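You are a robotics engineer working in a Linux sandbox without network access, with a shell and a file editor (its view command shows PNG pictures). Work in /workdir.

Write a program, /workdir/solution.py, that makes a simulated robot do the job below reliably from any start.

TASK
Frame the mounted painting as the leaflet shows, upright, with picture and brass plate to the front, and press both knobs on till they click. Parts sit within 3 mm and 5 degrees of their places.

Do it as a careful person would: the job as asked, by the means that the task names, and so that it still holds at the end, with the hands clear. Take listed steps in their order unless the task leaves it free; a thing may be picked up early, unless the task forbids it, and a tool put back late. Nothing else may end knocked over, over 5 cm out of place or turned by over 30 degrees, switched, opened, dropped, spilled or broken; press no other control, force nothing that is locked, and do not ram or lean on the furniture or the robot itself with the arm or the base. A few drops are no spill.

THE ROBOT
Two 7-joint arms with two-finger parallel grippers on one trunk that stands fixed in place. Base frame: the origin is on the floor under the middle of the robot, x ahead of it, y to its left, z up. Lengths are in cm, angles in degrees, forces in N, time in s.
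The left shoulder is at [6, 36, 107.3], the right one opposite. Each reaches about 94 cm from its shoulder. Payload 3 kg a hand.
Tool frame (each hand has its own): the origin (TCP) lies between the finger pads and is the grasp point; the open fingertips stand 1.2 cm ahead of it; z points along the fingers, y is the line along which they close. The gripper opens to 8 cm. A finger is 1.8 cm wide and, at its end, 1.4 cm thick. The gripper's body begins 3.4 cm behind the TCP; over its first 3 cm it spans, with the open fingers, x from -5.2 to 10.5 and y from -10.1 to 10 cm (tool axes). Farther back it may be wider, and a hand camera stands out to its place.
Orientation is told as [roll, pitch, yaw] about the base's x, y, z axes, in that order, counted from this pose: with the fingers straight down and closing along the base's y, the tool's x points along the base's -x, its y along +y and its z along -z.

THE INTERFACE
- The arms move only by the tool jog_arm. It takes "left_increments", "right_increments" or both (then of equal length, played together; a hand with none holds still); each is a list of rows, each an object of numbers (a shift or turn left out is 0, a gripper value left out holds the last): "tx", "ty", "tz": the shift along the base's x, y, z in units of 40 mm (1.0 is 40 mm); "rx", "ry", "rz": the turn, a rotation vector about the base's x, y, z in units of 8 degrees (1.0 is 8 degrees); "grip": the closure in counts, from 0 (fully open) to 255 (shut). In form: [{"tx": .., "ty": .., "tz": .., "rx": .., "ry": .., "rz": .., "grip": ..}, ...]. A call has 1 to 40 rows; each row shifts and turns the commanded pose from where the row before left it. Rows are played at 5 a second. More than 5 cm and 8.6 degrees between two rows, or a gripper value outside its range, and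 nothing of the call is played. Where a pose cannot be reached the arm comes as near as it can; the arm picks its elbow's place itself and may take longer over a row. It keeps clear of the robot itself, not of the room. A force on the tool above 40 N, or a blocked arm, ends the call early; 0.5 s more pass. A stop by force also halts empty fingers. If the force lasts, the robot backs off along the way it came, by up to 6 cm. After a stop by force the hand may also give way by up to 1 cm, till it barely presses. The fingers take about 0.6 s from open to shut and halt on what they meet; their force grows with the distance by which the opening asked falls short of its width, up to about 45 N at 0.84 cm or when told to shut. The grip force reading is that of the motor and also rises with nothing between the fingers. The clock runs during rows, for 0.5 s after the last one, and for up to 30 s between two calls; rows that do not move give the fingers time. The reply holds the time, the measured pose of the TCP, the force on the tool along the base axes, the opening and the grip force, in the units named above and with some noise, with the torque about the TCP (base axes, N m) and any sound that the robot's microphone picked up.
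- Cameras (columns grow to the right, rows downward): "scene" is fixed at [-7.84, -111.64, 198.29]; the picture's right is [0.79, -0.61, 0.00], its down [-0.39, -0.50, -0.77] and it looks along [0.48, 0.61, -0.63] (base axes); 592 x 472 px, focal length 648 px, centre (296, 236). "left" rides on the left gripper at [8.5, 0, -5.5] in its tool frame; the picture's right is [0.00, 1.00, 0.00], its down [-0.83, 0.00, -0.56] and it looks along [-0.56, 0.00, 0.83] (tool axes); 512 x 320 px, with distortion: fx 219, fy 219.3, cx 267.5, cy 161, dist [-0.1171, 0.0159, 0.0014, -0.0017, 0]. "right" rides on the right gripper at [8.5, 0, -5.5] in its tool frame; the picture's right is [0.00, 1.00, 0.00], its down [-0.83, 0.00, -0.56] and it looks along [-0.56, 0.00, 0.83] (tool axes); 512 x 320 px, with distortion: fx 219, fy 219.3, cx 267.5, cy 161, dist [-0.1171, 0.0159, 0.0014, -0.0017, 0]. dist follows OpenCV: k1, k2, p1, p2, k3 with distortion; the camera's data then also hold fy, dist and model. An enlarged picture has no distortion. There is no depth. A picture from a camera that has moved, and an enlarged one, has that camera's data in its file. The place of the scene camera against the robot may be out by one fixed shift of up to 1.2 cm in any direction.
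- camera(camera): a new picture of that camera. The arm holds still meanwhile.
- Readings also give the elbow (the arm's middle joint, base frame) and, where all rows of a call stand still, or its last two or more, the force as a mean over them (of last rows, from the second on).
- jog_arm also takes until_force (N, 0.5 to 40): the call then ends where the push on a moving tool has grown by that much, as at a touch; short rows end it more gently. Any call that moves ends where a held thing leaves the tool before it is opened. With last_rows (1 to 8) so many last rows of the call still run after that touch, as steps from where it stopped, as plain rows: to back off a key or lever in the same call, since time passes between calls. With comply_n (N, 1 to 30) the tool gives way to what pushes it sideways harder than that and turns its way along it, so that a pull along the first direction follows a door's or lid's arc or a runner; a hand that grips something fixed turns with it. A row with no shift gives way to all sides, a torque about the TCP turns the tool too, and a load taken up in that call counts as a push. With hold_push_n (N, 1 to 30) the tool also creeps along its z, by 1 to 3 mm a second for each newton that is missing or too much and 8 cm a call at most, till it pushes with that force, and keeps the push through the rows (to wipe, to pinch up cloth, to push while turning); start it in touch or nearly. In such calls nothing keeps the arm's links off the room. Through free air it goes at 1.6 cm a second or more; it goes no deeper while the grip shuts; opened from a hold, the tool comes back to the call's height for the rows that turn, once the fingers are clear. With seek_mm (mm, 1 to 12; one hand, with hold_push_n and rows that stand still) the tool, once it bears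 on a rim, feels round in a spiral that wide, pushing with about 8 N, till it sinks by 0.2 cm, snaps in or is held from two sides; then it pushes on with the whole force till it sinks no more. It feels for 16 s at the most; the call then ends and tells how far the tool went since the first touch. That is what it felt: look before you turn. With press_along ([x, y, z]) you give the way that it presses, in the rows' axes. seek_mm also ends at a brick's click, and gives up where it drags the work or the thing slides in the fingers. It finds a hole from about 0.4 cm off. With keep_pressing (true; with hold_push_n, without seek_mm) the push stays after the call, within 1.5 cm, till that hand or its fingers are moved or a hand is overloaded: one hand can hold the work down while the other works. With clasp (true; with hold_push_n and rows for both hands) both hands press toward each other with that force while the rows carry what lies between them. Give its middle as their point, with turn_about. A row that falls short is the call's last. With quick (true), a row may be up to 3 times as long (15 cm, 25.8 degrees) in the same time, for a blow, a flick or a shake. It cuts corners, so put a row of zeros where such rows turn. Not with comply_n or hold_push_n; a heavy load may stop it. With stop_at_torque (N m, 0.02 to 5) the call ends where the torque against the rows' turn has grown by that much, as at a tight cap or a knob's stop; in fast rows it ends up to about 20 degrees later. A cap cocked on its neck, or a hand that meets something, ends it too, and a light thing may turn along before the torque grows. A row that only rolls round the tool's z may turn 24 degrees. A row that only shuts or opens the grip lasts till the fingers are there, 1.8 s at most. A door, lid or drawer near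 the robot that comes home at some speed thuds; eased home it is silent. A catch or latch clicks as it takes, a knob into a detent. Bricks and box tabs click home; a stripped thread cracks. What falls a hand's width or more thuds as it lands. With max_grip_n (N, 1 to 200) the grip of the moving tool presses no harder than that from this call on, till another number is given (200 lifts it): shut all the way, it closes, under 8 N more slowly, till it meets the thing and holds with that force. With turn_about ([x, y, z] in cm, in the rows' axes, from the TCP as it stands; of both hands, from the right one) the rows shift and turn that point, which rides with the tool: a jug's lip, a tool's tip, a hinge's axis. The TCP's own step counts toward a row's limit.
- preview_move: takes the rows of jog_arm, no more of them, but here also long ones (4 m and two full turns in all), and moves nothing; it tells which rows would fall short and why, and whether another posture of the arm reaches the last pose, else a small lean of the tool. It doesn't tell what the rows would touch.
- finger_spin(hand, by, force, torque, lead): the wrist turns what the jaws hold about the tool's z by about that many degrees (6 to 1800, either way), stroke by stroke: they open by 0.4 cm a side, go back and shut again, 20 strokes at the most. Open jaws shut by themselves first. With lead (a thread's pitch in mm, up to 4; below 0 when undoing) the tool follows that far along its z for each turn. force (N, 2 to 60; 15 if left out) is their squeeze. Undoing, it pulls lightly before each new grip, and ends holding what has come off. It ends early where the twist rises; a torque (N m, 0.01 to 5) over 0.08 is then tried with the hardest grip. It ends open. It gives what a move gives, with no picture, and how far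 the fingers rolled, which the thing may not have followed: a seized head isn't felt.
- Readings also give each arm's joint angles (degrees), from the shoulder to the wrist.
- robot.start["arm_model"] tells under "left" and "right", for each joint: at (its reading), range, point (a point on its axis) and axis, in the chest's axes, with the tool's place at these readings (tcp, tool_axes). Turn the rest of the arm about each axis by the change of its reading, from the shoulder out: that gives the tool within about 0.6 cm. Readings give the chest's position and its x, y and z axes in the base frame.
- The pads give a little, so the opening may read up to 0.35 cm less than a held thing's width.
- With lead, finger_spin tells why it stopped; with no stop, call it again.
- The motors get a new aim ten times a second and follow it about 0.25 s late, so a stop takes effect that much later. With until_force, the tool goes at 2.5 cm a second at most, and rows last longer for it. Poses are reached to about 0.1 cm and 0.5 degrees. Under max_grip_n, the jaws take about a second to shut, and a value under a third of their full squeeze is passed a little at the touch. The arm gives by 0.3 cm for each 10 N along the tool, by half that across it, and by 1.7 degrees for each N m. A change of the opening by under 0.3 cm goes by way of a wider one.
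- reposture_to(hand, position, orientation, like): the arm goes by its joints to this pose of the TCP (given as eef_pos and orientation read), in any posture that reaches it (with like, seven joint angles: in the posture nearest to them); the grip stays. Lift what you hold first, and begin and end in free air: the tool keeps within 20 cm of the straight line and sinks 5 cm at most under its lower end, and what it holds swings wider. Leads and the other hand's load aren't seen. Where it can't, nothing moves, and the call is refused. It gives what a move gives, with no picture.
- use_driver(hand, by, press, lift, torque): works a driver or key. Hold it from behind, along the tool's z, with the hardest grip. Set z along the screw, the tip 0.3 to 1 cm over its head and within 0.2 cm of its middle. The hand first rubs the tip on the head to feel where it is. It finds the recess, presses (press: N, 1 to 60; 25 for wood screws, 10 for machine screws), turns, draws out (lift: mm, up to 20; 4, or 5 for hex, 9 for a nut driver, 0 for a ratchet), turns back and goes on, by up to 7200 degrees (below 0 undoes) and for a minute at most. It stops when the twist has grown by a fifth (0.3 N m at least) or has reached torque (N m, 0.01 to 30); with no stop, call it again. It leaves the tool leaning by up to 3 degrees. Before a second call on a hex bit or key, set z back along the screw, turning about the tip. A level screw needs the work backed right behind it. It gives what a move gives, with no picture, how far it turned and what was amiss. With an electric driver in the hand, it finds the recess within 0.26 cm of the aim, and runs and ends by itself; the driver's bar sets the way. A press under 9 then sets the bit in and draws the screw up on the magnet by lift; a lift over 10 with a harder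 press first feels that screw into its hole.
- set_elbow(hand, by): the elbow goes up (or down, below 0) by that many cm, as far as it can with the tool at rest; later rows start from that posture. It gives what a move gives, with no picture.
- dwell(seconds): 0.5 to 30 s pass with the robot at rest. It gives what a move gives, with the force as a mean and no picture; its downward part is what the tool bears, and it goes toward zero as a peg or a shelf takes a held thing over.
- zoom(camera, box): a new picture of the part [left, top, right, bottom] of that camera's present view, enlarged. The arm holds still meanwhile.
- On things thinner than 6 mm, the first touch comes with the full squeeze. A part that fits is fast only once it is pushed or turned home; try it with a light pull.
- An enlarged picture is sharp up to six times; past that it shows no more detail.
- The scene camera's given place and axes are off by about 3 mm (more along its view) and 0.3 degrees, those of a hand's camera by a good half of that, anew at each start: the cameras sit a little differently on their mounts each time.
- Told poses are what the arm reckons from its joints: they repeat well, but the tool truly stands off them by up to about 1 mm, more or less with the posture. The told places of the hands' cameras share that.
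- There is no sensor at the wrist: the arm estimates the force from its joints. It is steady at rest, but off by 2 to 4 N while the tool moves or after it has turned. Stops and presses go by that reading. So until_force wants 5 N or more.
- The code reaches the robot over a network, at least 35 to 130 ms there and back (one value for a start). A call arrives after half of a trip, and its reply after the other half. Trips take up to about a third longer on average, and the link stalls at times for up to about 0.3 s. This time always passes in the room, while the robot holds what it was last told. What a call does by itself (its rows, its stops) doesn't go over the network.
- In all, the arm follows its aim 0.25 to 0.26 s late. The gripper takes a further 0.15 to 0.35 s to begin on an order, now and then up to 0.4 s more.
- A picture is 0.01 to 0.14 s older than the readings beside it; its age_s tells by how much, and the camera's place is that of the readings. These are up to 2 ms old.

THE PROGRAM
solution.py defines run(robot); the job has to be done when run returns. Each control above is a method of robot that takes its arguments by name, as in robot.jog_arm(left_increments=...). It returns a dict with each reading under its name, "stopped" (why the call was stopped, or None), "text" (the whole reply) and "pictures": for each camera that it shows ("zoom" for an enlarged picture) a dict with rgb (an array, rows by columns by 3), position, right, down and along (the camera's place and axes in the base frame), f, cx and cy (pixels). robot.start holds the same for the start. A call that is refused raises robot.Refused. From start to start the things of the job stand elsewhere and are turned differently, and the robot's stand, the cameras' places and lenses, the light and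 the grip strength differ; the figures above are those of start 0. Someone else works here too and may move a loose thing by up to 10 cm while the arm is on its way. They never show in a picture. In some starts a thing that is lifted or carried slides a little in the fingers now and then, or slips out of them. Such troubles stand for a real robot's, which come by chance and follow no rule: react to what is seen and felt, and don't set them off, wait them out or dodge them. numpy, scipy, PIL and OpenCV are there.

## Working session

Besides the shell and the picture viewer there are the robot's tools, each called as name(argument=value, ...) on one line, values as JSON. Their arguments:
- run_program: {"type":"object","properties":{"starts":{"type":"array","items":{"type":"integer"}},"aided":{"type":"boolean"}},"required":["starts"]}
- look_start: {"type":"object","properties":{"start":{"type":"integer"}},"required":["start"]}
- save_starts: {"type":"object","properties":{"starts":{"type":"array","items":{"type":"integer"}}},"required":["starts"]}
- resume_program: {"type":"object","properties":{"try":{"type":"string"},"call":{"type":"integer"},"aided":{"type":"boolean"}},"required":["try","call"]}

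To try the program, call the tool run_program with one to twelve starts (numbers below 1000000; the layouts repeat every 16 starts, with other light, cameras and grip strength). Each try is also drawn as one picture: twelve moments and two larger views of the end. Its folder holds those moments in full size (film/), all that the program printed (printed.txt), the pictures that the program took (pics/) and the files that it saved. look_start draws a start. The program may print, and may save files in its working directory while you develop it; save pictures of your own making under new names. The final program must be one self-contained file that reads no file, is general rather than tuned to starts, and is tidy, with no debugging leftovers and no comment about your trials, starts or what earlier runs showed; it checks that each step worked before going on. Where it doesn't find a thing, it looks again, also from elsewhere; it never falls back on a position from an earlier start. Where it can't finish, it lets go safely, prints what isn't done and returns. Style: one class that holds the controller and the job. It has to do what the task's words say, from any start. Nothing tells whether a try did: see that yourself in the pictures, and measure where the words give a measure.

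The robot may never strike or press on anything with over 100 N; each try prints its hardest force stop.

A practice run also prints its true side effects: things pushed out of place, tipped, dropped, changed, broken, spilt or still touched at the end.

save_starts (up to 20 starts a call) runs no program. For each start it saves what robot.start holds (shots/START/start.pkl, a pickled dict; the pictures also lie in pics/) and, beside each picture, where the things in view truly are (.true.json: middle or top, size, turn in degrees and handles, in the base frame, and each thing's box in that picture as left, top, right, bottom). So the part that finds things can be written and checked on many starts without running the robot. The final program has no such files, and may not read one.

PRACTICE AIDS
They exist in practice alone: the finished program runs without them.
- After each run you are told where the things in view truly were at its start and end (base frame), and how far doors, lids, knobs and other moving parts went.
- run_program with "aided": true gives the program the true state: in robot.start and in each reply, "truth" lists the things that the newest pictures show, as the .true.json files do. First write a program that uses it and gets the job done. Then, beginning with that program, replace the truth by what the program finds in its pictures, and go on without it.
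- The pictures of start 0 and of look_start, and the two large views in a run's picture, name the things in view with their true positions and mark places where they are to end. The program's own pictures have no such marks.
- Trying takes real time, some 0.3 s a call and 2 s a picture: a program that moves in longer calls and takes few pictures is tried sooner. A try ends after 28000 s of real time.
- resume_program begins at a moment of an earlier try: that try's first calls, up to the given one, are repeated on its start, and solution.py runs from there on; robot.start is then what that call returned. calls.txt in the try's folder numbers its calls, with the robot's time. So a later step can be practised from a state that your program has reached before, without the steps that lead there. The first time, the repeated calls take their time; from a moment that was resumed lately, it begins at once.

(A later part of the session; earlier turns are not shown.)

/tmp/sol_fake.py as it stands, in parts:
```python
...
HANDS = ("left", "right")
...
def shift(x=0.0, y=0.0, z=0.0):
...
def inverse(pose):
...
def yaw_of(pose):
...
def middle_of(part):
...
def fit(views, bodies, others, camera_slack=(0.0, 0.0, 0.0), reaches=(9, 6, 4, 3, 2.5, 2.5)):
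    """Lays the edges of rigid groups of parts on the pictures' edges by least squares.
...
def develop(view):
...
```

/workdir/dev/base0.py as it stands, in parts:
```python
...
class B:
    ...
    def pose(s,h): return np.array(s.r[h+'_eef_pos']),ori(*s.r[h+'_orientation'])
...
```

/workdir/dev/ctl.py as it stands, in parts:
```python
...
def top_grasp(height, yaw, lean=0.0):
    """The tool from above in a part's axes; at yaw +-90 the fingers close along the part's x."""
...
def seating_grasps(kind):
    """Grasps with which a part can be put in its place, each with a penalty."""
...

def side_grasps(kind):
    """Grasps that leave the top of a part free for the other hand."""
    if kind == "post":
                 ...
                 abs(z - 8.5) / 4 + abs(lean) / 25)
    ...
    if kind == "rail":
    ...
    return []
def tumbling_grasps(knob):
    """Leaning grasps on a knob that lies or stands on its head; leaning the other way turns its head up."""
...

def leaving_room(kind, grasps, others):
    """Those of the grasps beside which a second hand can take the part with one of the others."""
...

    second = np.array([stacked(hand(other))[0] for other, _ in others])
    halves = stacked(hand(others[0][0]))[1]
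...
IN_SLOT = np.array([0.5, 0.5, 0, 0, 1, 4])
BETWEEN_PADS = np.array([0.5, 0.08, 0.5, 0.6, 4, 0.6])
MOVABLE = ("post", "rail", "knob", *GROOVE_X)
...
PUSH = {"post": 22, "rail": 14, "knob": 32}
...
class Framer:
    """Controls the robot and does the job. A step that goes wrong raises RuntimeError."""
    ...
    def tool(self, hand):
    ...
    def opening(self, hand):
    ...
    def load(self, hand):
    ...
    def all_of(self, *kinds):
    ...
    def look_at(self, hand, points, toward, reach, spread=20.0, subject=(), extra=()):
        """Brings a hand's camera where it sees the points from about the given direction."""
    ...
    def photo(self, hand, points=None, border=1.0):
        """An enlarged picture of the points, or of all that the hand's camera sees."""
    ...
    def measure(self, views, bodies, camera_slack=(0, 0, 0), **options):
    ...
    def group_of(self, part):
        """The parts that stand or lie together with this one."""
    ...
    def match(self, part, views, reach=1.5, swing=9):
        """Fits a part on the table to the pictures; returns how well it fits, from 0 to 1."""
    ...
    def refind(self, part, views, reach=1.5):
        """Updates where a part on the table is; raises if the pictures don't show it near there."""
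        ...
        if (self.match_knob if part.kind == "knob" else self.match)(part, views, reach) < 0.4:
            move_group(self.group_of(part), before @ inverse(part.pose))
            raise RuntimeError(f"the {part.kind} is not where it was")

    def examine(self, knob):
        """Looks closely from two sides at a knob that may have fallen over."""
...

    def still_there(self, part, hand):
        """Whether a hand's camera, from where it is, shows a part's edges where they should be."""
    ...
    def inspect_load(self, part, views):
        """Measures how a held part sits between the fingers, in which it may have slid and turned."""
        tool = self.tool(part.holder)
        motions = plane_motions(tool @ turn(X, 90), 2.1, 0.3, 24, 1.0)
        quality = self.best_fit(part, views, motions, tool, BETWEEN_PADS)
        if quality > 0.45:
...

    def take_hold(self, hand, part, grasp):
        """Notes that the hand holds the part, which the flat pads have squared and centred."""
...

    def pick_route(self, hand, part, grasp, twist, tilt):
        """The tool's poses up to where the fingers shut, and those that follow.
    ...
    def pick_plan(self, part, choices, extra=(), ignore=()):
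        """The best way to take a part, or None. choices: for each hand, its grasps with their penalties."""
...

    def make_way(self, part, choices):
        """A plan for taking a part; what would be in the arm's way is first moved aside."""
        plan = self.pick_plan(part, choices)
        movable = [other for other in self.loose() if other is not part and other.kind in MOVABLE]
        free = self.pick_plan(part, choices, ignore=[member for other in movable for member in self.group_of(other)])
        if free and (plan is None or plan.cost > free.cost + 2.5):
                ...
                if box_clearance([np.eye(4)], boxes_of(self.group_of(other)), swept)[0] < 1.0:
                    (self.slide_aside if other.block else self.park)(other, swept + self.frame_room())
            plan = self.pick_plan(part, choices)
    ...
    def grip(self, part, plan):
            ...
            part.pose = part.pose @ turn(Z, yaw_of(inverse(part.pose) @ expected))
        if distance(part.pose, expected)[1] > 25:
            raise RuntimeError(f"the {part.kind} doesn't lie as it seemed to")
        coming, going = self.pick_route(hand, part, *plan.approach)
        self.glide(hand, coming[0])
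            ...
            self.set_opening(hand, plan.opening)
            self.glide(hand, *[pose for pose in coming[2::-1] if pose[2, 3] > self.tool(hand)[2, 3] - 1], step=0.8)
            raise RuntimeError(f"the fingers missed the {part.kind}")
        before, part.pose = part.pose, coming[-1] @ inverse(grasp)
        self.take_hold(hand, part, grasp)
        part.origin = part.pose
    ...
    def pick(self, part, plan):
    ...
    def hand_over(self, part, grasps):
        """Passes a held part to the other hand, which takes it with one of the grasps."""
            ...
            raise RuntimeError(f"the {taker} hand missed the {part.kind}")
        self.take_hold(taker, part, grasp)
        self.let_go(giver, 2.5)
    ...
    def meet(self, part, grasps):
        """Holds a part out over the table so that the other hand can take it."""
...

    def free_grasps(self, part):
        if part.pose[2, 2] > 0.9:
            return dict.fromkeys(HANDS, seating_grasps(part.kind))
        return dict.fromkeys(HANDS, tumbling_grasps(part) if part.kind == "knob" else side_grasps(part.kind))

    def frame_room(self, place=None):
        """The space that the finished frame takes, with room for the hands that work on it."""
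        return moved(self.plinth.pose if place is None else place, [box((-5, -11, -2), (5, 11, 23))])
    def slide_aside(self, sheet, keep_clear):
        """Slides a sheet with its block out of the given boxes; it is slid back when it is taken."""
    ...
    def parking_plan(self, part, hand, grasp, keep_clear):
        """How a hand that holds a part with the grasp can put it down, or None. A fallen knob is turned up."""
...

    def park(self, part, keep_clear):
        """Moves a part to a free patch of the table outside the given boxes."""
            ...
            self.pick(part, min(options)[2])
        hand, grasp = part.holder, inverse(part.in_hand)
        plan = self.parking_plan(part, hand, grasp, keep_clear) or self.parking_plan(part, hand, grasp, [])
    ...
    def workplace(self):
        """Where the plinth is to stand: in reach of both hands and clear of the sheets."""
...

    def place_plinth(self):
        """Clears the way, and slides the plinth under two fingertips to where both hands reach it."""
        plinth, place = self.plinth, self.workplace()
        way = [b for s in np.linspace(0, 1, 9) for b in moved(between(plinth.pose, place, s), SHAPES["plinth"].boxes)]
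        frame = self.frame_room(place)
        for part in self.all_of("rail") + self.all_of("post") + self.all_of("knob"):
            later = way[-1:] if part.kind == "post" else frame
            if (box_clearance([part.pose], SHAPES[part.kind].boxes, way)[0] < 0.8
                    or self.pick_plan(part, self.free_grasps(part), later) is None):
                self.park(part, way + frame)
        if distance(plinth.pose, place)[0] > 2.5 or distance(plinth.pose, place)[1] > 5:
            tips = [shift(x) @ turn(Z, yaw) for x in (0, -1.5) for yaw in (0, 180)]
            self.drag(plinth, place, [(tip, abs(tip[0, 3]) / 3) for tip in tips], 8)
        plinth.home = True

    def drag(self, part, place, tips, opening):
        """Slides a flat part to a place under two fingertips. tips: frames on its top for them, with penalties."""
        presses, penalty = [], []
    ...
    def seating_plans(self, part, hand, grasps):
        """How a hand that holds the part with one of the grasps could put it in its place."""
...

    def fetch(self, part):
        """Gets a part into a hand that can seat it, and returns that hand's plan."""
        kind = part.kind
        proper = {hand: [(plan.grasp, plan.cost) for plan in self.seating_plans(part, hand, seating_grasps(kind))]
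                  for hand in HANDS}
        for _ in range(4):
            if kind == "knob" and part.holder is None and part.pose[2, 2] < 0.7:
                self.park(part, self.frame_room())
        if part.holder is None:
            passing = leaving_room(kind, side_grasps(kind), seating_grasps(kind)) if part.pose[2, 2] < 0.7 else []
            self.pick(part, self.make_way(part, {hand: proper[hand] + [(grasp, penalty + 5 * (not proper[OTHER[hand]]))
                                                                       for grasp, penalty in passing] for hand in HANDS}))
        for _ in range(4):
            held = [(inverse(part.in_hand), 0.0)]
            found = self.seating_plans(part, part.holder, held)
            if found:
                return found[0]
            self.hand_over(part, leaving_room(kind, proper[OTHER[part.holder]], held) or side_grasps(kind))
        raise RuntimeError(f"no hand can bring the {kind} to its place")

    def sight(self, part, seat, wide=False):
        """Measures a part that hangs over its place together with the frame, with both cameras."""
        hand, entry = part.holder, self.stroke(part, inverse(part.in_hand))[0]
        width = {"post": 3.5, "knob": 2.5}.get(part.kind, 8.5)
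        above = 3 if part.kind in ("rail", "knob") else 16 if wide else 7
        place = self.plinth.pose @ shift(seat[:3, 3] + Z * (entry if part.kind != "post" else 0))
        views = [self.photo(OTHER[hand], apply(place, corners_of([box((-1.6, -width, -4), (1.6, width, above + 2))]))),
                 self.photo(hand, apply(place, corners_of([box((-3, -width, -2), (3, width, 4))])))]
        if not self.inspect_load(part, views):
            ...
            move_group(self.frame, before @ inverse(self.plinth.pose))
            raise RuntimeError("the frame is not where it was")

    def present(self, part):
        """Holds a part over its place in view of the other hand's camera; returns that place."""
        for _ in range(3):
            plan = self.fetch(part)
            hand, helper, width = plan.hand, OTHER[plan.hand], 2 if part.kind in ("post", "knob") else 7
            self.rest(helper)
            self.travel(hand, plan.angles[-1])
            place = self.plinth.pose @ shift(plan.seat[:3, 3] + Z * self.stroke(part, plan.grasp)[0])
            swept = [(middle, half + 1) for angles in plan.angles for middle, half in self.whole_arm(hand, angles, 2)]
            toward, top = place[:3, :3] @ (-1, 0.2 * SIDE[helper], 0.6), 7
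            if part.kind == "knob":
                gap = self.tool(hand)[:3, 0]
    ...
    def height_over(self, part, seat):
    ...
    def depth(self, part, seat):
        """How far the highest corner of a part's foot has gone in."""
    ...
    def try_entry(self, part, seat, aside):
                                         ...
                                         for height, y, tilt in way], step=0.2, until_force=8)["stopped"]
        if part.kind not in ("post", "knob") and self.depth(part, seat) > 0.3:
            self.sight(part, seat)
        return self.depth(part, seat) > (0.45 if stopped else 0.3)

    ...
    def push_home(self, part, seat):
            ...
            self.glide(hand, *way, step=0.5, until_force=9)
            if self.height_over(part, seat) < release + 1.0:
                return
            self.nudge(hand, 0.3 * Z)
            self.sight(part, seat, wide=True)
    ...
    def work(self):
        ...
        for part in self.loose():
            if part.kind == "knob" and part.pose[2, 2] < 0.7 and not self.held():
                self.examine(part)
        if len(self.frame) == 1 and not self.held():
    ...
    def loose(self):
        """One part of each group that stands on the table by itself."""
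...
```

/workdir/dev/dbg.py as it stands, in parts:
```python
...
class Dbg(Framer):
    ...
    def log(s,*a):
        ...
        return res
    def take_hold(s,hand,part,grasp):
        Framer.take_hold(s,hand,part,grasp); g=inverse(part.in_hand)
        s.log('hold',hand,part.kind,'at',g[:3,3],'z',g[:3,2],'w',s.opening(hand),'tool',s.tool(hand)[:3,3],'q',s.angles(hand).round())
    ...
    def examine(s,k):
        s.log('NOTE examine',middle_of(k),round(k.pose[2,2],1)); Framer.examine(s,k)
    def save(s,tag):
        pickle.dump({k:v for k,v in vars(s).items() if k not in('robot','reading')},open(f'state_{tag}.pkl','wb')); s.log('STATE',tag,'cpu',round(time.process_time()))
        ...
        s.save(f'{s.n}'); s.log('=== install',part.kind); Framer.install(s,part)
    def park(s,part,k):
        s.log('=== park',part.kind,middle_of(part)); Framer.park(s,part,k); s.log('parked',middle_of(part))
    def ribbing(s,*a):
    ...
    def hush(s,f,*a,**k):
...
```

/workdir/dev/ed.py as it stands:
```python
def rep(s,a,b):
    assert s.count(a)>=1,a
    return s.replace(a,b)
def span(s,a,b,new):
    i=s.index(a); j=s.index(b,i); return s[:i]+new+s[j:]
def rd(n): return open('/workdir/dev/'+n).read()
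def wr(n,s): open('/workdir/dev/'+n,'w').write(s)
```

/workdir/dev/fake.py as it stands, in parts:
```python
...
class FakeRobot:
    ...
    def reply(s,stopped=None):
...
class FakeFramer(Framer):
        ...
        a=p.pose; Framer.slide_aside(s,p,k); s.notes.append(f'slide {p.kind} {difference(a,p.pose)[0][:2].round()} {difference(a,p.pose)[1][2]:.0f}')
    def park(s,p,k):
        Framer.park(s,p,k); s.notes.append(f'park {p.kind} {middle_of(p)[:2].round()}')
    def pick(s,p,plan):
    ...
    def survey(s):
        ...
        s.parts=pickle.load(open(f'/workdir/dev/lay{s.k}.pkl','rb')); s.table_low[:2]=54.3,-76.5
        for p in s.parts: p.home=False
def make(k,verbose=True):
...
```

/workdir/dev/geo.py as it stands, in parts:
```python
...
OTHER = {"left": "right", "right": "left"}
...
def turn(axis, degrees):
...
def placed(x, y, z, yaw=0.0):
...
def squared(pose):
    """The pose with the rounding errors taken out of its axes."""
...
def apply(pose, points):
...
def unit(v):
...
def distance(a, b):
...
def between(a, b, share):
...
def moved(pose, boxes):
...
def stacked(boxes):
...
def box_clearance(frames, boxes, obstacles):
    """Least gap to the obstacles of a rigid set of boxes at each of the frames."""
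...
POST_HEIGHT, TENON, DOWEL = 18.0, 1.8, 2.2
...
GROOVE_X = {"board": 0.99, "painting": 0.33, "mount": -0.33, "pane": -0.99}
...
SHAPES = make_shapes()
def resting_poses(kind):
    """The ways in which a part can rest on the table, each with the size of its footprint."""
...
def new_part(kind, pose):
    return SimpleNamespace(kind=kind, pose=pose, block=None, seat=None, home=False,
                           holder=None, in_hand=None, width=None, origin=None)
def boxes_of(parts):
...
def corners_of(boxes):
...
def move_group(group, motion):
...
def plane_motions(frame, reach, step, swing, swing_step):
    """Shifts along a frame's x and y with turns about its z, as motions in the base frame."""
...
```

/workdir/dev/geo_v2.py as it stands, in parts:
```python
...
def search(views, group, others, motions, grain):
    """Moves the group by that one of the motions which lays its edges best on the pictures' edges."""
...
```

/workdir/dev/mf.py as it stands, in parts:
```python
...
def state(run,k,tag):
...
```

View /tmp/a.png

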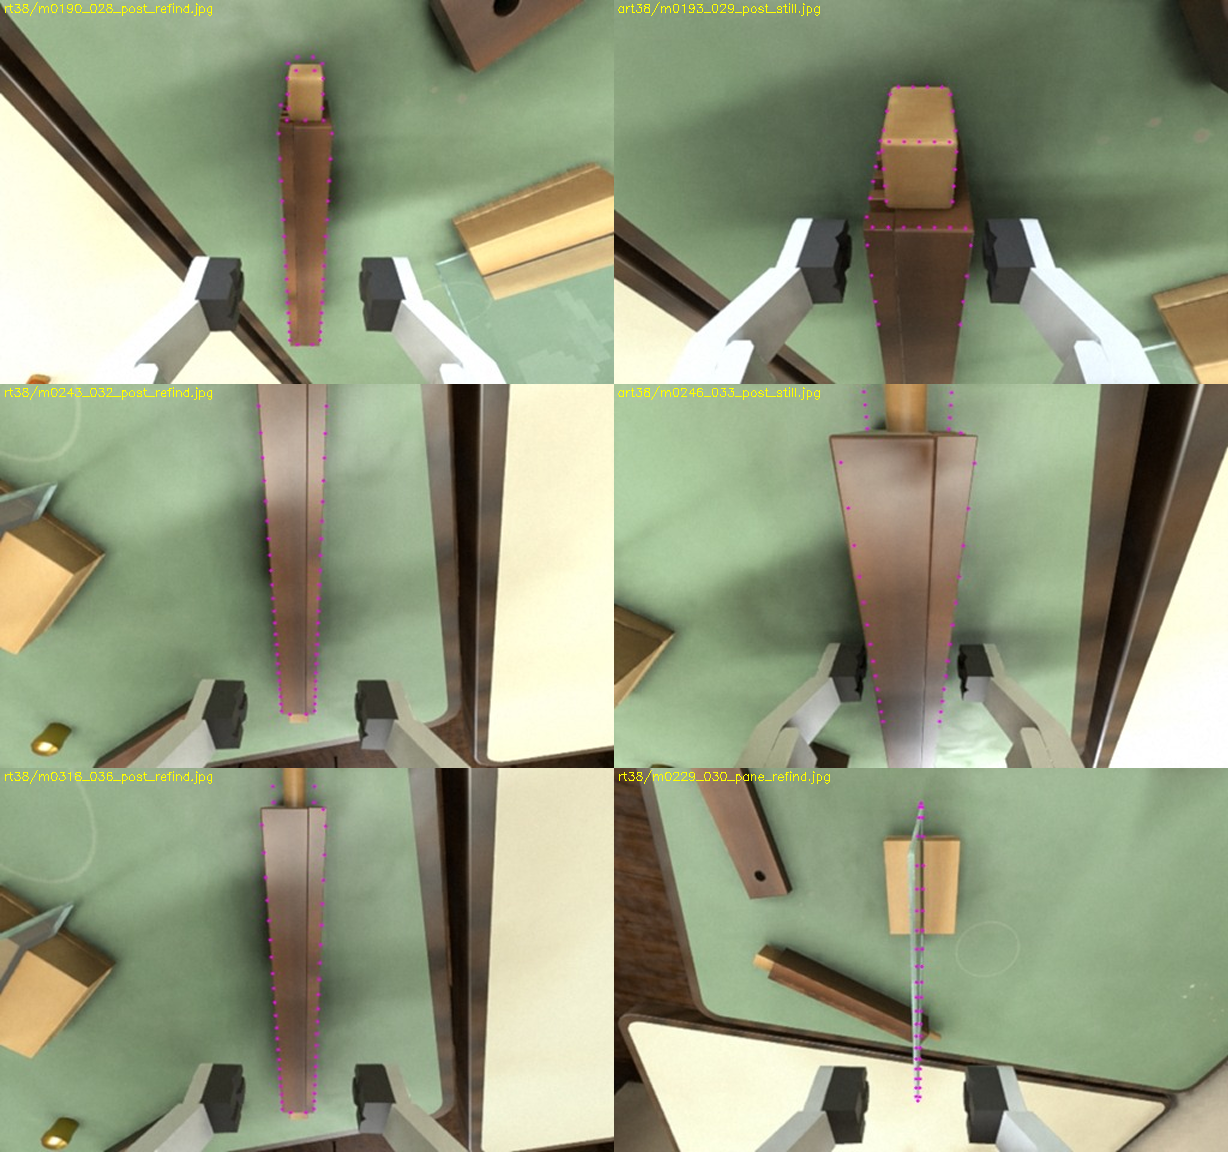

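```bash
cd /workdir/dev && export OMP_NUM_THREADS=1 OPENBLAS_NUM_THREADS=1; cat > k.py <<'E'
from mf import *
f=state('017',38,323)
for p in f.parts: print(p.kind,middle_of(p),round(yaw_of(p.pose)),p.holder)
f.robot.q['right']=np.array([-33.,58,12,68,-14,52,-180]); f.robot.w['right']=2.14; f.reading=f.robot.reply()
part=f.held()[0]; kind='post'
print(f.chain['left'].limits)
proper = {hand: [(plan.grasp, plan.cost) for plan in f.seating_plans(part, hand, seating_grasps(kind))] for hand in HANDS}
for h in HANDS: print(h,[(g[:3,0].round(1).tolist(),g[:3,2].round(1).tolist(),round(c,1)) for g,c in proper[h]])
held=[(inverse(part.in_hand),0)]; print(held[0][0])
gr=leaving_room(kind,proper['left'],held); print(len(gr))
op=f.plans
def plans(*a,**k):
    r=op(*a,**k); print('  plans',a[0],len(a[1]),'->',len(r)); return r
f.plans=plans
try: f.meet(part,gr or side_grasps(kind))
except RuntimeError as e: print(e)
E
python3 k.py
```

```text
leaflet [104.94  -4.92  88.21] -3 None
plinth [ 66.48 -10.78  76.16] 1 None
block [65.34  9.34 76.3 ] -28 None
block [ 79.79 -53.74  76.31] 23 None
block [84.41  6.68 76.31] -14 None
block [ 95.35 -34.3   76.3 ] -30 None
mount [65.49  9.28 84.5 ] -28 None
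pane [ 79.49 -53.66  84.52] 22 None
board [84.53  6.63 84.51] -14 None
painting [ 95.41 -34.42  84.5 ] -31 None
rail [ 61.75 -50.19  75.71] 20 None
knob [ 65.94 -42.15  76.1 ] 7 None
knob [ 59.82 -30.17  76.1 ] -6 None
post [66.36 -3.86 86.34] -179 None
post [ 73.76 -68.01  81.61] -19 right
[[-164.  164.]
 [ -99.   99.]
 [-164.  164.]
 [   6.  174.]
 [-164.  164.]
 [ -33.  179.]
 [-209.  119.]]
left [([-0.0, 1.0, -0.2], [0.0, -0.2, -1.0], np.float64(2.9))]
right [([-0.0, -1.0, -0.0], [0.0, 0.0, -1.0], np.float64(0.4)), ([-0.0, -1.0, -0.2], [0.0, 0.2, -1.0], np.float64(1.8)), ([-0.0, -1.0, 0.2], [0.0, -0.2, -1.0], np.float64(1.9)), ([-0.0, 1.0, -0.0], [0.0, -0.0, -1.0], np.float64(2.1)), ([-0.0, 1.0, 0.2], [0.0, 0.2, -1.0], np.float64(2.9)), ([-0.0, 1.0, -0.2], [0.0, -0.2, -1.0], np.float64(4.7))]
[[ 0.    0.   -1.    0.37]
 [ 0.   -1.   -0.   -0.  ]
 [-1.   -0.   -0.    8.49]
 [ 0.    0.    0.    1.  ]]
0
  plans right 400 -> 70
  plans left 16800 -> 195
  plans right 1200 -> 218
  plans left 16800 -> 184
the hands find no way to pass the post
```

```bash
cd /workdir/dev && export OMP_NUM_THREADS=1 OPENBLAS_NUM_THREADS=1; cat > k.py <<'E'
from mf import *
import re
for k in (45,39,40,41,42,44):
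    out=[]
    for fn in sorted(glob.glob(f'/workdir/runs/017_start{k}/m*.pkl')):
        if not re.search(r'_(board|painting|mount|pane)\.pkl',fn): continue
        views,bodies,others,cs,o=pickle.load(open(fn,'rb'))
        if len(bodies)<2: continue
        for v in views: develop(v)
        fit(views,bodies,others,cs)
        allp=others+bodies[0][0]+bodies[1][0]
        posts=[p for p in bodies[1][0] if p.kind=='post']; old=[p.pose for p in posts]
        m=fit(views,[([p],p.pose,np.array([.03,.03,0,2,0.2,1.5])) for p in posts],[p for p in allp if not any(p is q for q in posts)],reaches=(14,10,6,4,3))[0]
        out.append(fn.split('_')[-1][:2]+' '+'/'.join(f'{(inverse(a)@p.pose@shift(0,0,18))[1,3]:.2f}' for a,p in zip(old,posts)))
    print(k,'; '.join(out))
E
python3 k.py; ./lg 017 40 128 140 220; ./lg 017 42 440 462 200 | grep -v fit
```

```text
45 bo -0.02/-0.01; bo -0.02/-0.00; bo -0.03/-0.00; bo -0.48/-0.00
39 bo -0.02/-0.00; bo -0.03/-0.00; bo -0.02/-0.01; pa -0.03/-0.03; pa -0.02/-0.02; pa -0.02/-0.02; mo 0.00/-0.01; mo -0.01/-0.01; mo -0.01/0.00; mo -0.21/-0.01; mo 0.00/-0.01; mo -0.01/-0.01; mo -0.03/-0.01; pa -0.02/0.00; pa -0.03/-0.01; pa -0.07/-0.04
40 bo -0.02/-0.03; bo -0.02/-0.01; bo -0.03/-0.01; pa -0.02/-0.02; pa -0.02/-0.02; pa -0.03/-0.02; mo 0.00/-0.01; mo 0.00/-0.00; mo -0.01/-0.01; pa -0.01/-0.04; pa -0.01/-0.02; pa -0.02/-0.04
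41 bo -0.02/-0.03; bo -0.01/-0.02; bo -0.02/-0.02; pa -0.00/-0.01; pa -0.01/-0.02; pa -0.00/-0.01; mo -0.01/-0.01; mo -0.01/-0.01; mo -0.19/-0.02; pa -0.01/-0.01; pa -0.01/-0.01; pa -0.02/-0.01
42 bo -0.04/-0.03; bo -0.03/-0.02; bo -0.08/-0.02; pa -0.02/-0.03; pa -0.02/-0.02; pa -0.02/-0.03; mo -0.01/-0.01; mo -0.01/-0.01; mo -0.02/-0.02; pa -0.02/-0.00; pa -0.02/-0.00; pa -0.01/-0.00; pa -0.01/-0.00; pa -0.02/-0.00; pa -0.00/-0.00
44 bo -0.02/-0.01; bo -0.04/-0.01; bo -0.06/-0.04; pa -0.01/-0.01; pa -0.02/-0.01; pa -0.03/-0.02; mo -0.01/-0.01; mo -0.01/0.00; mo -0.01/0.00; pa -0.02/-0.00; pa -0.03/-0.00; pa -0.03/-0.03
[130 237s] m0130_015_plinth_refind 1.0 [-0.01 -0.01 -0. -0. -0. -0.04] up 1.0
[132 241s] jog right {'uf': 9} [79.57, -14.83, 79.44] F [0.1, -0.2, -0.1] w 7.95 []
[133 241s] m0133_016_plinth_still 0.99 184 [-0.02 -0.02 0. 0. 0. 0.01]
[134 243s] jog right {'uf': 6} [79.63, -14.86, 78.63] F [0.5, -0.5, -0.1] w 7.95 ['stopped in row 7 (right hand): TOUCH
[135 245s] jog right {'hold_push_n': 12} [79.63, -14.86, 78.62] F [-3.3, -2.5, 11.7] w 7.95 []
[136 251s] jog right {'hold_push_n': 12} [64.48, -6.19, 78.61] F [-0.2, -0.6, 0.6] w 7.95 ['stopped in row 28 (right hand): the force on the tool passed its limit at 40 N (the readings are from after th']
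[136 251s] NOTE ['stopped in row 28 (right hand): the force on the tool passed its limit at 40 N (the readings are from after the stop); the commanded pose is now the measured one']
[138 253s] m0138_017_plinth_refind 1.0 [ 0.91 -0.59 -0. -0. -0. 0.18] up 1.0
[138 253s] === install post
[138 253s] grip post left (0, 0) [-0.45 0. 8.5 ] 0.3
[442 694s] jog right {'uf': 8} [64.22, -8.28, 112.09] F [0.0, -0.1, -0.7] w 0.17 []
[444 694s] m0444_080_pane_best 1.06 [-0.03 0. -0.02 -0.04 0.14 0.08] 
[447 698s] settled 3 miss [ 0.01 -0. -0.16] [-0.11 0.14 0.03]
[448 700s] jog right {'uf': 6} [64.31, -9.01, 111.27] F [0.2, 1.6, 0.0] w 0.17 []
[449 703s] jog right {'uf': 8} [64.31, -8.39, 110.4] F [-0.3, -1.8, -0.3] w 0.17 []
[451 703s] m0451_082_pane_best 1.05 [-0.01 0.04 -0.14 -0.01 0.05 -0.38] 
[451 703s] TAP pane right [0.05 0.06] in depth 0.56 foot [ 0.08 -0.04] [0.18 0.02 0.01]
[452 710s] jog right {'uf': 9} [64.2, -8.37, 96.68] F [1.1, 0.4, 0.5] w 0.17 []
[456 713s] m0456_085_pane_best 0.97 [ 0.05 0.01 0.45 -0.04 0.06 0.04] 
[456 713s] seat pane [0.97 0.45]
[456 713s] NOTE press pane
```

```bash
cd /workdir/dev && cat > /tmp/e1.py <<'E'
import sys; sys.path.insert(0,'/workdir/dev')
from ed import *
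s=rd('ctl.py')
s=rep(s,"BETWEEN_PADS = np.array([0.5, 0.08, 0.5, 0.6, 4, 0.6])","BETWEEN_PADS = np.array([0.5, 0.05, 0.5, 0.4, 4, 0.03])\nIN_SOCKET = np.array([0.03, 0.03, 0, 2, 0.2, 1.5])")
# squaring
s=rep(s,'''def leaving_room(''','''def pinched(kind, grasp):
    """The grasp after the flat pads have squared and centred the part."""
    axis = unit(grasp[:3, 1] * [1, 1, 0]) if kind == "knob" else np.round(grasp[:3, 1])
    exact = shift(grasp[:3, 3] - axis * (axis @ (grasp[:3, 3] - SHAPES[kind].boxes[0][0][:3, 3])))
    exact[:3, :3] = Rotation.align_vectors([axis], [grasp[:3, 1]])[0].as_matrix() @ grasp[:3, :3]
    return squared(exact)


def leaving_room(''')
s=rep(s,'''    second = np.array([stacked(hand(other))[0]''','''    if not others:
        return []
    second = np.array([stacked(hand(other))[0]''')
s=span(s,'    def take_hold(','    def pick_route(','''    def take_hold(self, hand, part):
        part.holder, part.width = hand, self.opening(hand)
        part.in_hand = inverse(pinched(part.kind, inverse(part.pose) @ self.tool(hand)))
        part.pose = self.tool(hand) @ part.in_hand

''')
s=rep(s,'self.take_hold(hand, part, grasp)','self.take_hold(hand, part)')
s=rep(s,'self.take_hold(taker, part, grasp)','self.take_hold(taker, part)')
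s=rep(s,'''        tool = self.tool(part.holder)
        motions = plane_motions(tool''','''        tool = self.tool(part.holder)
        part.pose = tool @ inverse(pinched(part.kind, inverse(part.in_hand)))
        motions = plane_motions(tool''')
# examine
s=span(s,'    def examine(','    def still_there(','''    def examine(self, part):
        """Looks closely from two sides at a newly found part, to tell on which of its sides it rests."""
        hand, points = "left" if middle_of(part)[1] > -6 else "right", corners_of(boxes_of([part]))
        self.rest(OTHER[hand])
        views = []
        for side in (1, -1):
            self.look_at(hand, points, (-0.4, 0.6 * side, 1), 19 if part.kind == "knob" else 26, 16, [part])
            views.append(self.photo(hand, points, 3.0))
        if part.kind != "knob":
            length = part.pose[:3, 2] if part.kind == "post" else np.cross(part.pose[:3, 1], Z)
            spot, trials = placed(*middle_of(part)[:2], self.table_high[2], np.degrees(np.arctan2(length[1], length[0]))), []
            for rest, _ in resting_poses(part.kind):
                part.pose = spot @ rest
                trials.append((self.match(part, views), part.pose))
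            part.pose = max(trials, key=lambda trial: trial[0])[1]
        self.refind(part, views)
        part.examined = True

''')
s=rep(s,'''            if part.kind == "knob" and part.pose[2, 2] < 0.7 and not self.held():
                self.examine(part)''','''            if part.kind in PUSH and not part.examined and not self.held():
                self.examine(part)''')
s=rep(s,'''            move_group(self.group_of(part), before @ inverse(part.pose))
            raise RuntimeError(f"the {part.kind} is not where it was")''','''            move_group(self.group_of(part), before @ inverse(part.pose))
            part.examined = False
            raise RuntimeError(f"the {part.kind} is not where it was")''')
s=rep(s,'''        if distance(part.pose, expected)[1] > 25:
''','''        if distance(part.pose, expected)[1] > 25:
            part.examined = False
''')
s=rep(s,'''step=0.8)
            raise RuntimeError(f"the fingers missed the {part.kind}")''','''step=0.8)
            part.examined = False
            raise RuntimeError(f"the fingers missed the {part.kind}")''')
# making way
s=rep(s,'''        movable = [other for other in self.loose() if other is not part and other.kind in MOVABLE]
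''','''        movable = [other for other in self.loose() if other.kind in MOVABLE and not any(other is p for p in (part, *waiting))]
''')
s=rep(s,'def make_way(self, part, choices):','def make_way(self, part, choices, waiting=()):')
s=rep(s,'''                    (self.slide_aside if other.block else self.park)(other, swept + self.frame_room())''','''                    if other.block:
                        self.slide_aside(other, swept + self.frame_room())
                    else:
                        self.park(other, swept + self.frame_room(), (part, *waiting))''')
s=span(s,'    def free_grasps(','    def frame_room(','''    def free_grasps(self, part):
        """For each hand, the grasps with which a part can be moved about the table."""
        if part.pose[2, 2] < 0.9:
            return dict.fromkeys(HANDS, tumbling_grasps(part) if part.kind == "knob" else side_grasps(part.kind))
        return dict.fromkeys(HANDS, seating_grasps(part.kind) + leaning_grasps(part.kind))

''')
s=rep(s,'''def side_grasps(kind):''','''def leaning_grasps(kind):
    """Grasps on a standing knob or a flat rail that keep the hand off what stands beside it."""
    if kind == "knob":
        return [(top_grasp(1.8, yaw) @ turn(Y, lean), 2.0) for yaw in range(0, 360, 30) for lean in (25, -25)]
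    if kind == "rail":
        return [(shift(0, y, 0) @ top_grasp(1.7, yaw, lean), 1.5 + abs(y) / 4 + abs(lean) / 20)
                for y in (0, 4, -4) for yaw in (90, -90) for lean in (0, 20, -20)]
    return []


def side_grasps(kind):''')
s=span(s,'    def park(self','        hand, grasp = part.holder, inverse(part.in_hand)','''    def carrying_plans(self, part, keep_clear):
        """The plans for taking a part after which it can be put down outside the given boxes, the best first."""
        options = []
        for hand, grasps in self.free_grasps(part).items():
            plan = self.pick_plan(part, {hand: grasps})
            parking = plan and self.parking_plan(part, hand, plan.approach[0], keep_clear)
            if parking:
                options.append((plan.cost + parking.cost, hand, plan))
        return [option[2] for option in sorted(options)]

    def park(self, part, keep_clear, waiting=()):
        """Moves a part to a free patch of the table outside the given boxes."""
        if part.holder is None:
            found = self.carrying_plans(part, keep_clear)
            if not found:
                self.make_way(part, self.free_grasps(part), waiting)
                found = self.carrying_plans(part, keep_clear)
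            self.pick(part, found[0] if found else None)
''')
s=span(s,'    def place_plinth(','    def drag(','''    def place_plinth(self):
        """Clears the way, and slides the plinth under two fingertips to where both hands reach it."""
        plinth, place = self.plinth, self.workplace()
        way = [b for s in np.linspace(0, 1, 9) for b in moved(between(plinth.pose, place, s), SHAPES["plinth"].boxes)]
        frame = self.frame_room(place)
        for part in self.all_of("rail") + self.all_of("post") + self.all_of("knob"):
            grasps = self.free_grasps(part) if part.kind == "post" else dict.fromkeys(HANDS, seating_grasps(part.kind))
            if (box_clearance([part.pose], SHAPES[part.kind].boxes, way)[0] < 0.8
                    or not self.pick_plan(part, grasps, way[-1:] if part.kind == "post" else frame, self.all_of(*GROOVE_X))):
                self.park(part, way + frame)
        tips = [shift(x) @ turn(Z, yaw) for x in (0, -1.5) for yaw in (0, 180)]
        for _ in range(3):
            if distance(plinth.pose, place)[0] > 1.8 or distance(plinth.pose, place)[1] > 5:
                self.drag(plinth, place, [(tip, abs(tip[0, 3]) / 3) for tip in tips], 8)
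        plinth.home = True

''')
s=span(s,'    def fetch(self','    def sight(self','''    def fetch(self, part):
        """Gets a part into a hand that can seat it, and returns that hand's plan."""
        kind = part.kind
        proper = {hand: [(plan.grasp, plan.cost) for plan in self.seating_plans(part, hand, seating_grasps(kind))]
                  for hand in HANDS}
        for _ in range(4):
            if part.holder is None:
                passing = leaving_room(kind, side_grasps(kind), seating_grasps(kind)) if part.pose[2, 2] < 0.7 else []
                plan = self.make_way(part, {
                    hand: proper[hand] + leaving_room(kind, passing, proper[OTHER[hand]])
                    + [(grasp, penalty + 5) for grasp, penalty in passing] for hand in HANDS})
                if plan:
                    self.pick(part, plan)
                else:
                    self.park(part, self.frame_room() + (boxes_of([part]) if part.pose[2, 2] > 0.7 else []))
        for _ in range(4 if part.holder else 0):
            held = [(inverse(part.in_hand), 0.0)]
            found = self.seating_plans(part, part.holder, held)
            if found:
                return found[0]
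            grasps = leaving_room(kind, proper[OTHER[part.holder]], held)
            if not grasps:
                grasps = leaving_room(kind, side_grasps(kind), held)
                grasps = leaving_room(kind, grasps, proper[part.holder]) or grasps
            self.hand_over(part, grasps or side_grasps(kind))
        raise RuntimeError(f"no hand can bring the {kind} to its place")

''')
s=rep(s,'''        """Measures a part that hangs over its place together with the frame, with both cameras."""''','''        """Measures a part that hangs over its place together with the frame; returns both cameras' views."""''')
s=rep(s,'''            raise RuntimeError("the frame is not where it was")
''','''            raise RuntimeError("the frame is not where it was")
        return views

    def wedged(self, views):
        """Whether the pictures show a post pushed aside, as it is by a sheet that has missed its groove."""
        posts = self.all_of("post")
        upright = [post.pose for post in posts]
        self.measure(views, [([post], post.pose, IN_SOCKET) for post in posts], reaches=(14, 10, 6, 4, 3))
        leans = [apply(inverse(pose) @ post.pose, POST_HEIGHT * Z)[1] for pose, post in zip(upright, posts)]
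        for pose, post in zip(upright, posts):
            post.pose = pose
        return min(leans) < -0.33
''')
s=rep(s,'''        if part.kind not in ("post", "knob") and self.depth(part, seat) > 0.3:
            self.sight(part, seat)
''','''        if part.kind not in ("post", "knob") and self.depth(part, seat) > 0.3 and self.wedged(self.sight(part, seat)):
            return False
''')
s=rep(s,'''            if self.height_over(part, seat) < release + 1.0:
                return
''','''            if self.wedged([self.photo(OTHER[hand], corners_of(boxes_of(self.all_of("post"))))]):
                break
            if self.height_over(part, seat) < release + 1.0:
                return
''')
wr('ctl.py',s)
g=rd('geo.py')
g=rep(g,"block=None, seat=None, home=False,","block=None, examined=False, seat=None, home=False,")
wr('geo.py',g)
d=rd('dbg.py')
d=rep(d,"def take_hold(s,hand,part,grasp):\n        Framer.take_hold(s,hand,part,grasp)","def take_hold(s,hand,part):\n        Framer.take_hold(s,hand,part)")
d=rep(d,"def park(s,part,k):","def park(s,part,*k):"); d=rep(d,"Framer.park(s,part,k)","Framer.park(s,part,*k)")
d=rep(d,"s.log('NOTE examine',middle_of(k),round(k.pose[2,2],1)); Framer.examine(s,k)","a=k.pose; s.hush(Framer.examine,k); s.log('examined',k.kind,middle_of(k),'turned',round(distance(a,k.pose)[1]),'up',round(k.pose[2,2],1),getattr(s,'qs',[])[-6:]); s.qs=[]")
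d=rep(d,"    def save(s,tag):",'''    def match(s,*a):
        q=Framer.match(s,*a); s.qs=getattr(s,'qs',[])[-8:]+[round(float(q),2)]; return q
    def wedged(s,v):
        r=Framer.wedged(s,v)
        if r: s.log('NOTE wedged')
        return r
    def save(s,tag):''')
wr('dbg.py',d)
f=rd('fake.py')
f=rep(f,"def take_hold(s,hand,part,grasp):\n        Framer.take_hold(s,hand,part,grasp)","def take_hold(s,hand,part):\n        Framer.take_hold(s,hand,part)")
f=rep(f,"def park(s,p,k):\n        Framer.park(s,p,k)","def match(s,p,*a): return -distance(p.pose,s.was)[1]\n    def examine(s,p): s.was=p.pose; Framer.examine(s,p); p.pose=s.was\n    def park(s,p,*k):\n        Framer.park(s,p,*k)")
f=rep(f,"p.home=False","p.home=p.examined=False")
wr('fake.py',f)
E
python3 /tmp/e1.py && export OMP_NUM_THREADS=1 OPENBLAS_NUM_THREADS=1 && (python3 fake.py 0 1 2 3 4 5 6 7 > /tmp/f1 2>&1 & python3 fake.py 8 9 10 11 12 13 14 15 > /tmp/f2 2>&1; wait; cat /tmp/f1 /tmp/f2 | cut -c1-150); cat > k.py <<'E'
from mf import *
f=state('017',38,323); f.__class__=FakeFramer; f.verbose=True; f.notes=[]
f.robot.q['right']=np.array([-33.,58,12,68,-14,52,-180]); f.robot.w['right']=2.14; f.reading=f.robot.reply()
part=f.held()[0]; part.fl=1; print(f.fetch(part).hand)
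f=state('017',43,148); f.__class__=FakeFramer; f.verbose=True; f.notes=[]
for h in HANDS: f.rest(h)
f.place_plinth(); print(f.notes)
E
python3 k.py
```

```text
0 OK 404 calls 90 pics 31 s park rail [ 60. -34.]; park post [78. 30.]; park knob [ 64. -60.]; park knob [62. 14.]; slide mount [-4.  0.] -10; board l
1 OK 390 calls 90 pics 30 s park rail [ 64. -50.]; park post [72. 28.]; park knob [ 66. -64.]; park knob [ 70. -32.]; slide mount [-5. -3.] 0; board l
2 OK 416 calls 92 pics 29 s park rail [ 60. -32.]; park post [ 66. -62.]; park knob [ 78. -64.]; park knob [ 62. -68.]; slide pane [ 1. -2.] -50; slid
3 OK 402 calls 90 pics 36 s park rail [ 60. -28.]; park post [70. 26.]; park knob [ 78. -58.]; park knob [ 72. -62.]; slide pane [ 1. -6.] -40; board 
4 OK 380 calls 89 pics 35 s park rail [ 60. -32.]; park post [60. 20.]; park knob [ 66. -42.]; park knob [ 68. -36.]; board l (0, 30) y0 c5.9; paintin
5 OK 389 calls 89 pics 36 s park rail [ 62. -46.]; park post [66. 18.]; park knob [ 70. -42.]; park knob [ 68. -54.]; board l (0, 24) y0 c3.0; paintin
6 OK 363 calls 89 pics 31 s park rail [ 62. -50.]; park post [ 68. -66.]; park knob [ 68. -44.]; park knob [ 66. -40.]; board l (0, 18) y3 c3.1; paint
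7 OK 382 calls 89 pics 34 s park rail [60. 20.]; park post [ 84. -46.]; park knob [ 82. -38.]; park knob [ 82. -52.]; board l (0, 12) y3 c2.8; paintin
8 OK 404 calls 90 pics 30 s park rail [ 76. -60.]; park post [84. 36.]; park knob [ 68. -66.]; park knob [ 60. -26.]; slide pane [ 3. -5.] -20; board 
9 OK 383 calls 89 pics 32 s park rail [ 60. -32.]; park post [80. 34.]; park knob [ 74. -34.]; park knob [ 68. -36.]; board l (0, 30) y0 c3.3; paintin
10 OK 366 calls 89 pics 29 s park rail [ 60. -34.]; park post [ 66. -58.]; park knob [ 68. -40.]; park knob [ 66. -46.]; board l (0, 42) y0 c7.3; pain
11 OK 392 calls 89 pics 37 s park rail [60. 18.]; park post [76. 32.]; park knob [68. 26.]; park knob [ 60. -26.]; board l (0, 24) y3 c3.6; painting r
12 OK 388 calls 89 pics 37 s park rail [64. 18.]; park post [68. 34.]; park knob [ 76. -64.]; park knob [82. 32.]; board l (0, 36) y0 c5.3; painting r
13 OK 389 calls 89 pics 37 s park rail [ 62. -46.]; park post [58. 20.]; park knob [ 68. -52.]; park knob [ 72. -58.]; board l (0, 12) y0 c2.0; painti
14 OK 400 calls 89 pics 38 s park rail [ 60. -52.]; park post [72. 24.]; park knob [ 68. -62.]; park knob [72. 30.]; painting r (0, 36) y0 c4.4
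15 OK 403 calls 90 pics 37 s park rail [ 60. -46.]; park post [68. 28.]; park knob [ 68. -38.]; park knob [ 82. -32.]; slide mount [-6. -2.] -20; boar
  hold left post at [-0.45 -0.    3.5 ] z [ 1.  0. -0.] tool [ 71.18  11.17 107.31] [ 0.22 -0.94  0.26] q [   2.   29.    4.  108.  112.   88. -151.] cpu 1.7
  hold right post at [-0.   0.  17.4] z [-0.  0. -1.] tool [ 71.1   -6.46 101.61] [ 0.22  0.86 -0.46] q [ 11.  25.   6. 104.  83.  48. -39.] cpu 2.5
right
  hold left knob at [0.  0.  1.8] z [ 0.42 -0.   -0.91] tool [69.63  7.26 76.8 ] [ 0.42  0.02 -0.91] q [ 34.  48. -11. 104. -28.   9.  57.] cpu 5.8
['park knob [70. 28.]']
```

```bash
cd /workdir/dev && wc -l geo.py ctl.py dbg.py && cat build.sh && sh build.sh dbg.py && wc -l ../solution.py
```

```text
   589 geo.py
  1378 ctl.py
   127 dbg.py
  2094 total
cd /workdir/dev; cat geo.py ctl.py $1 $2 > ../solution.py; python3 -m py_compile ../solution.py
2094 ../solution.py
```

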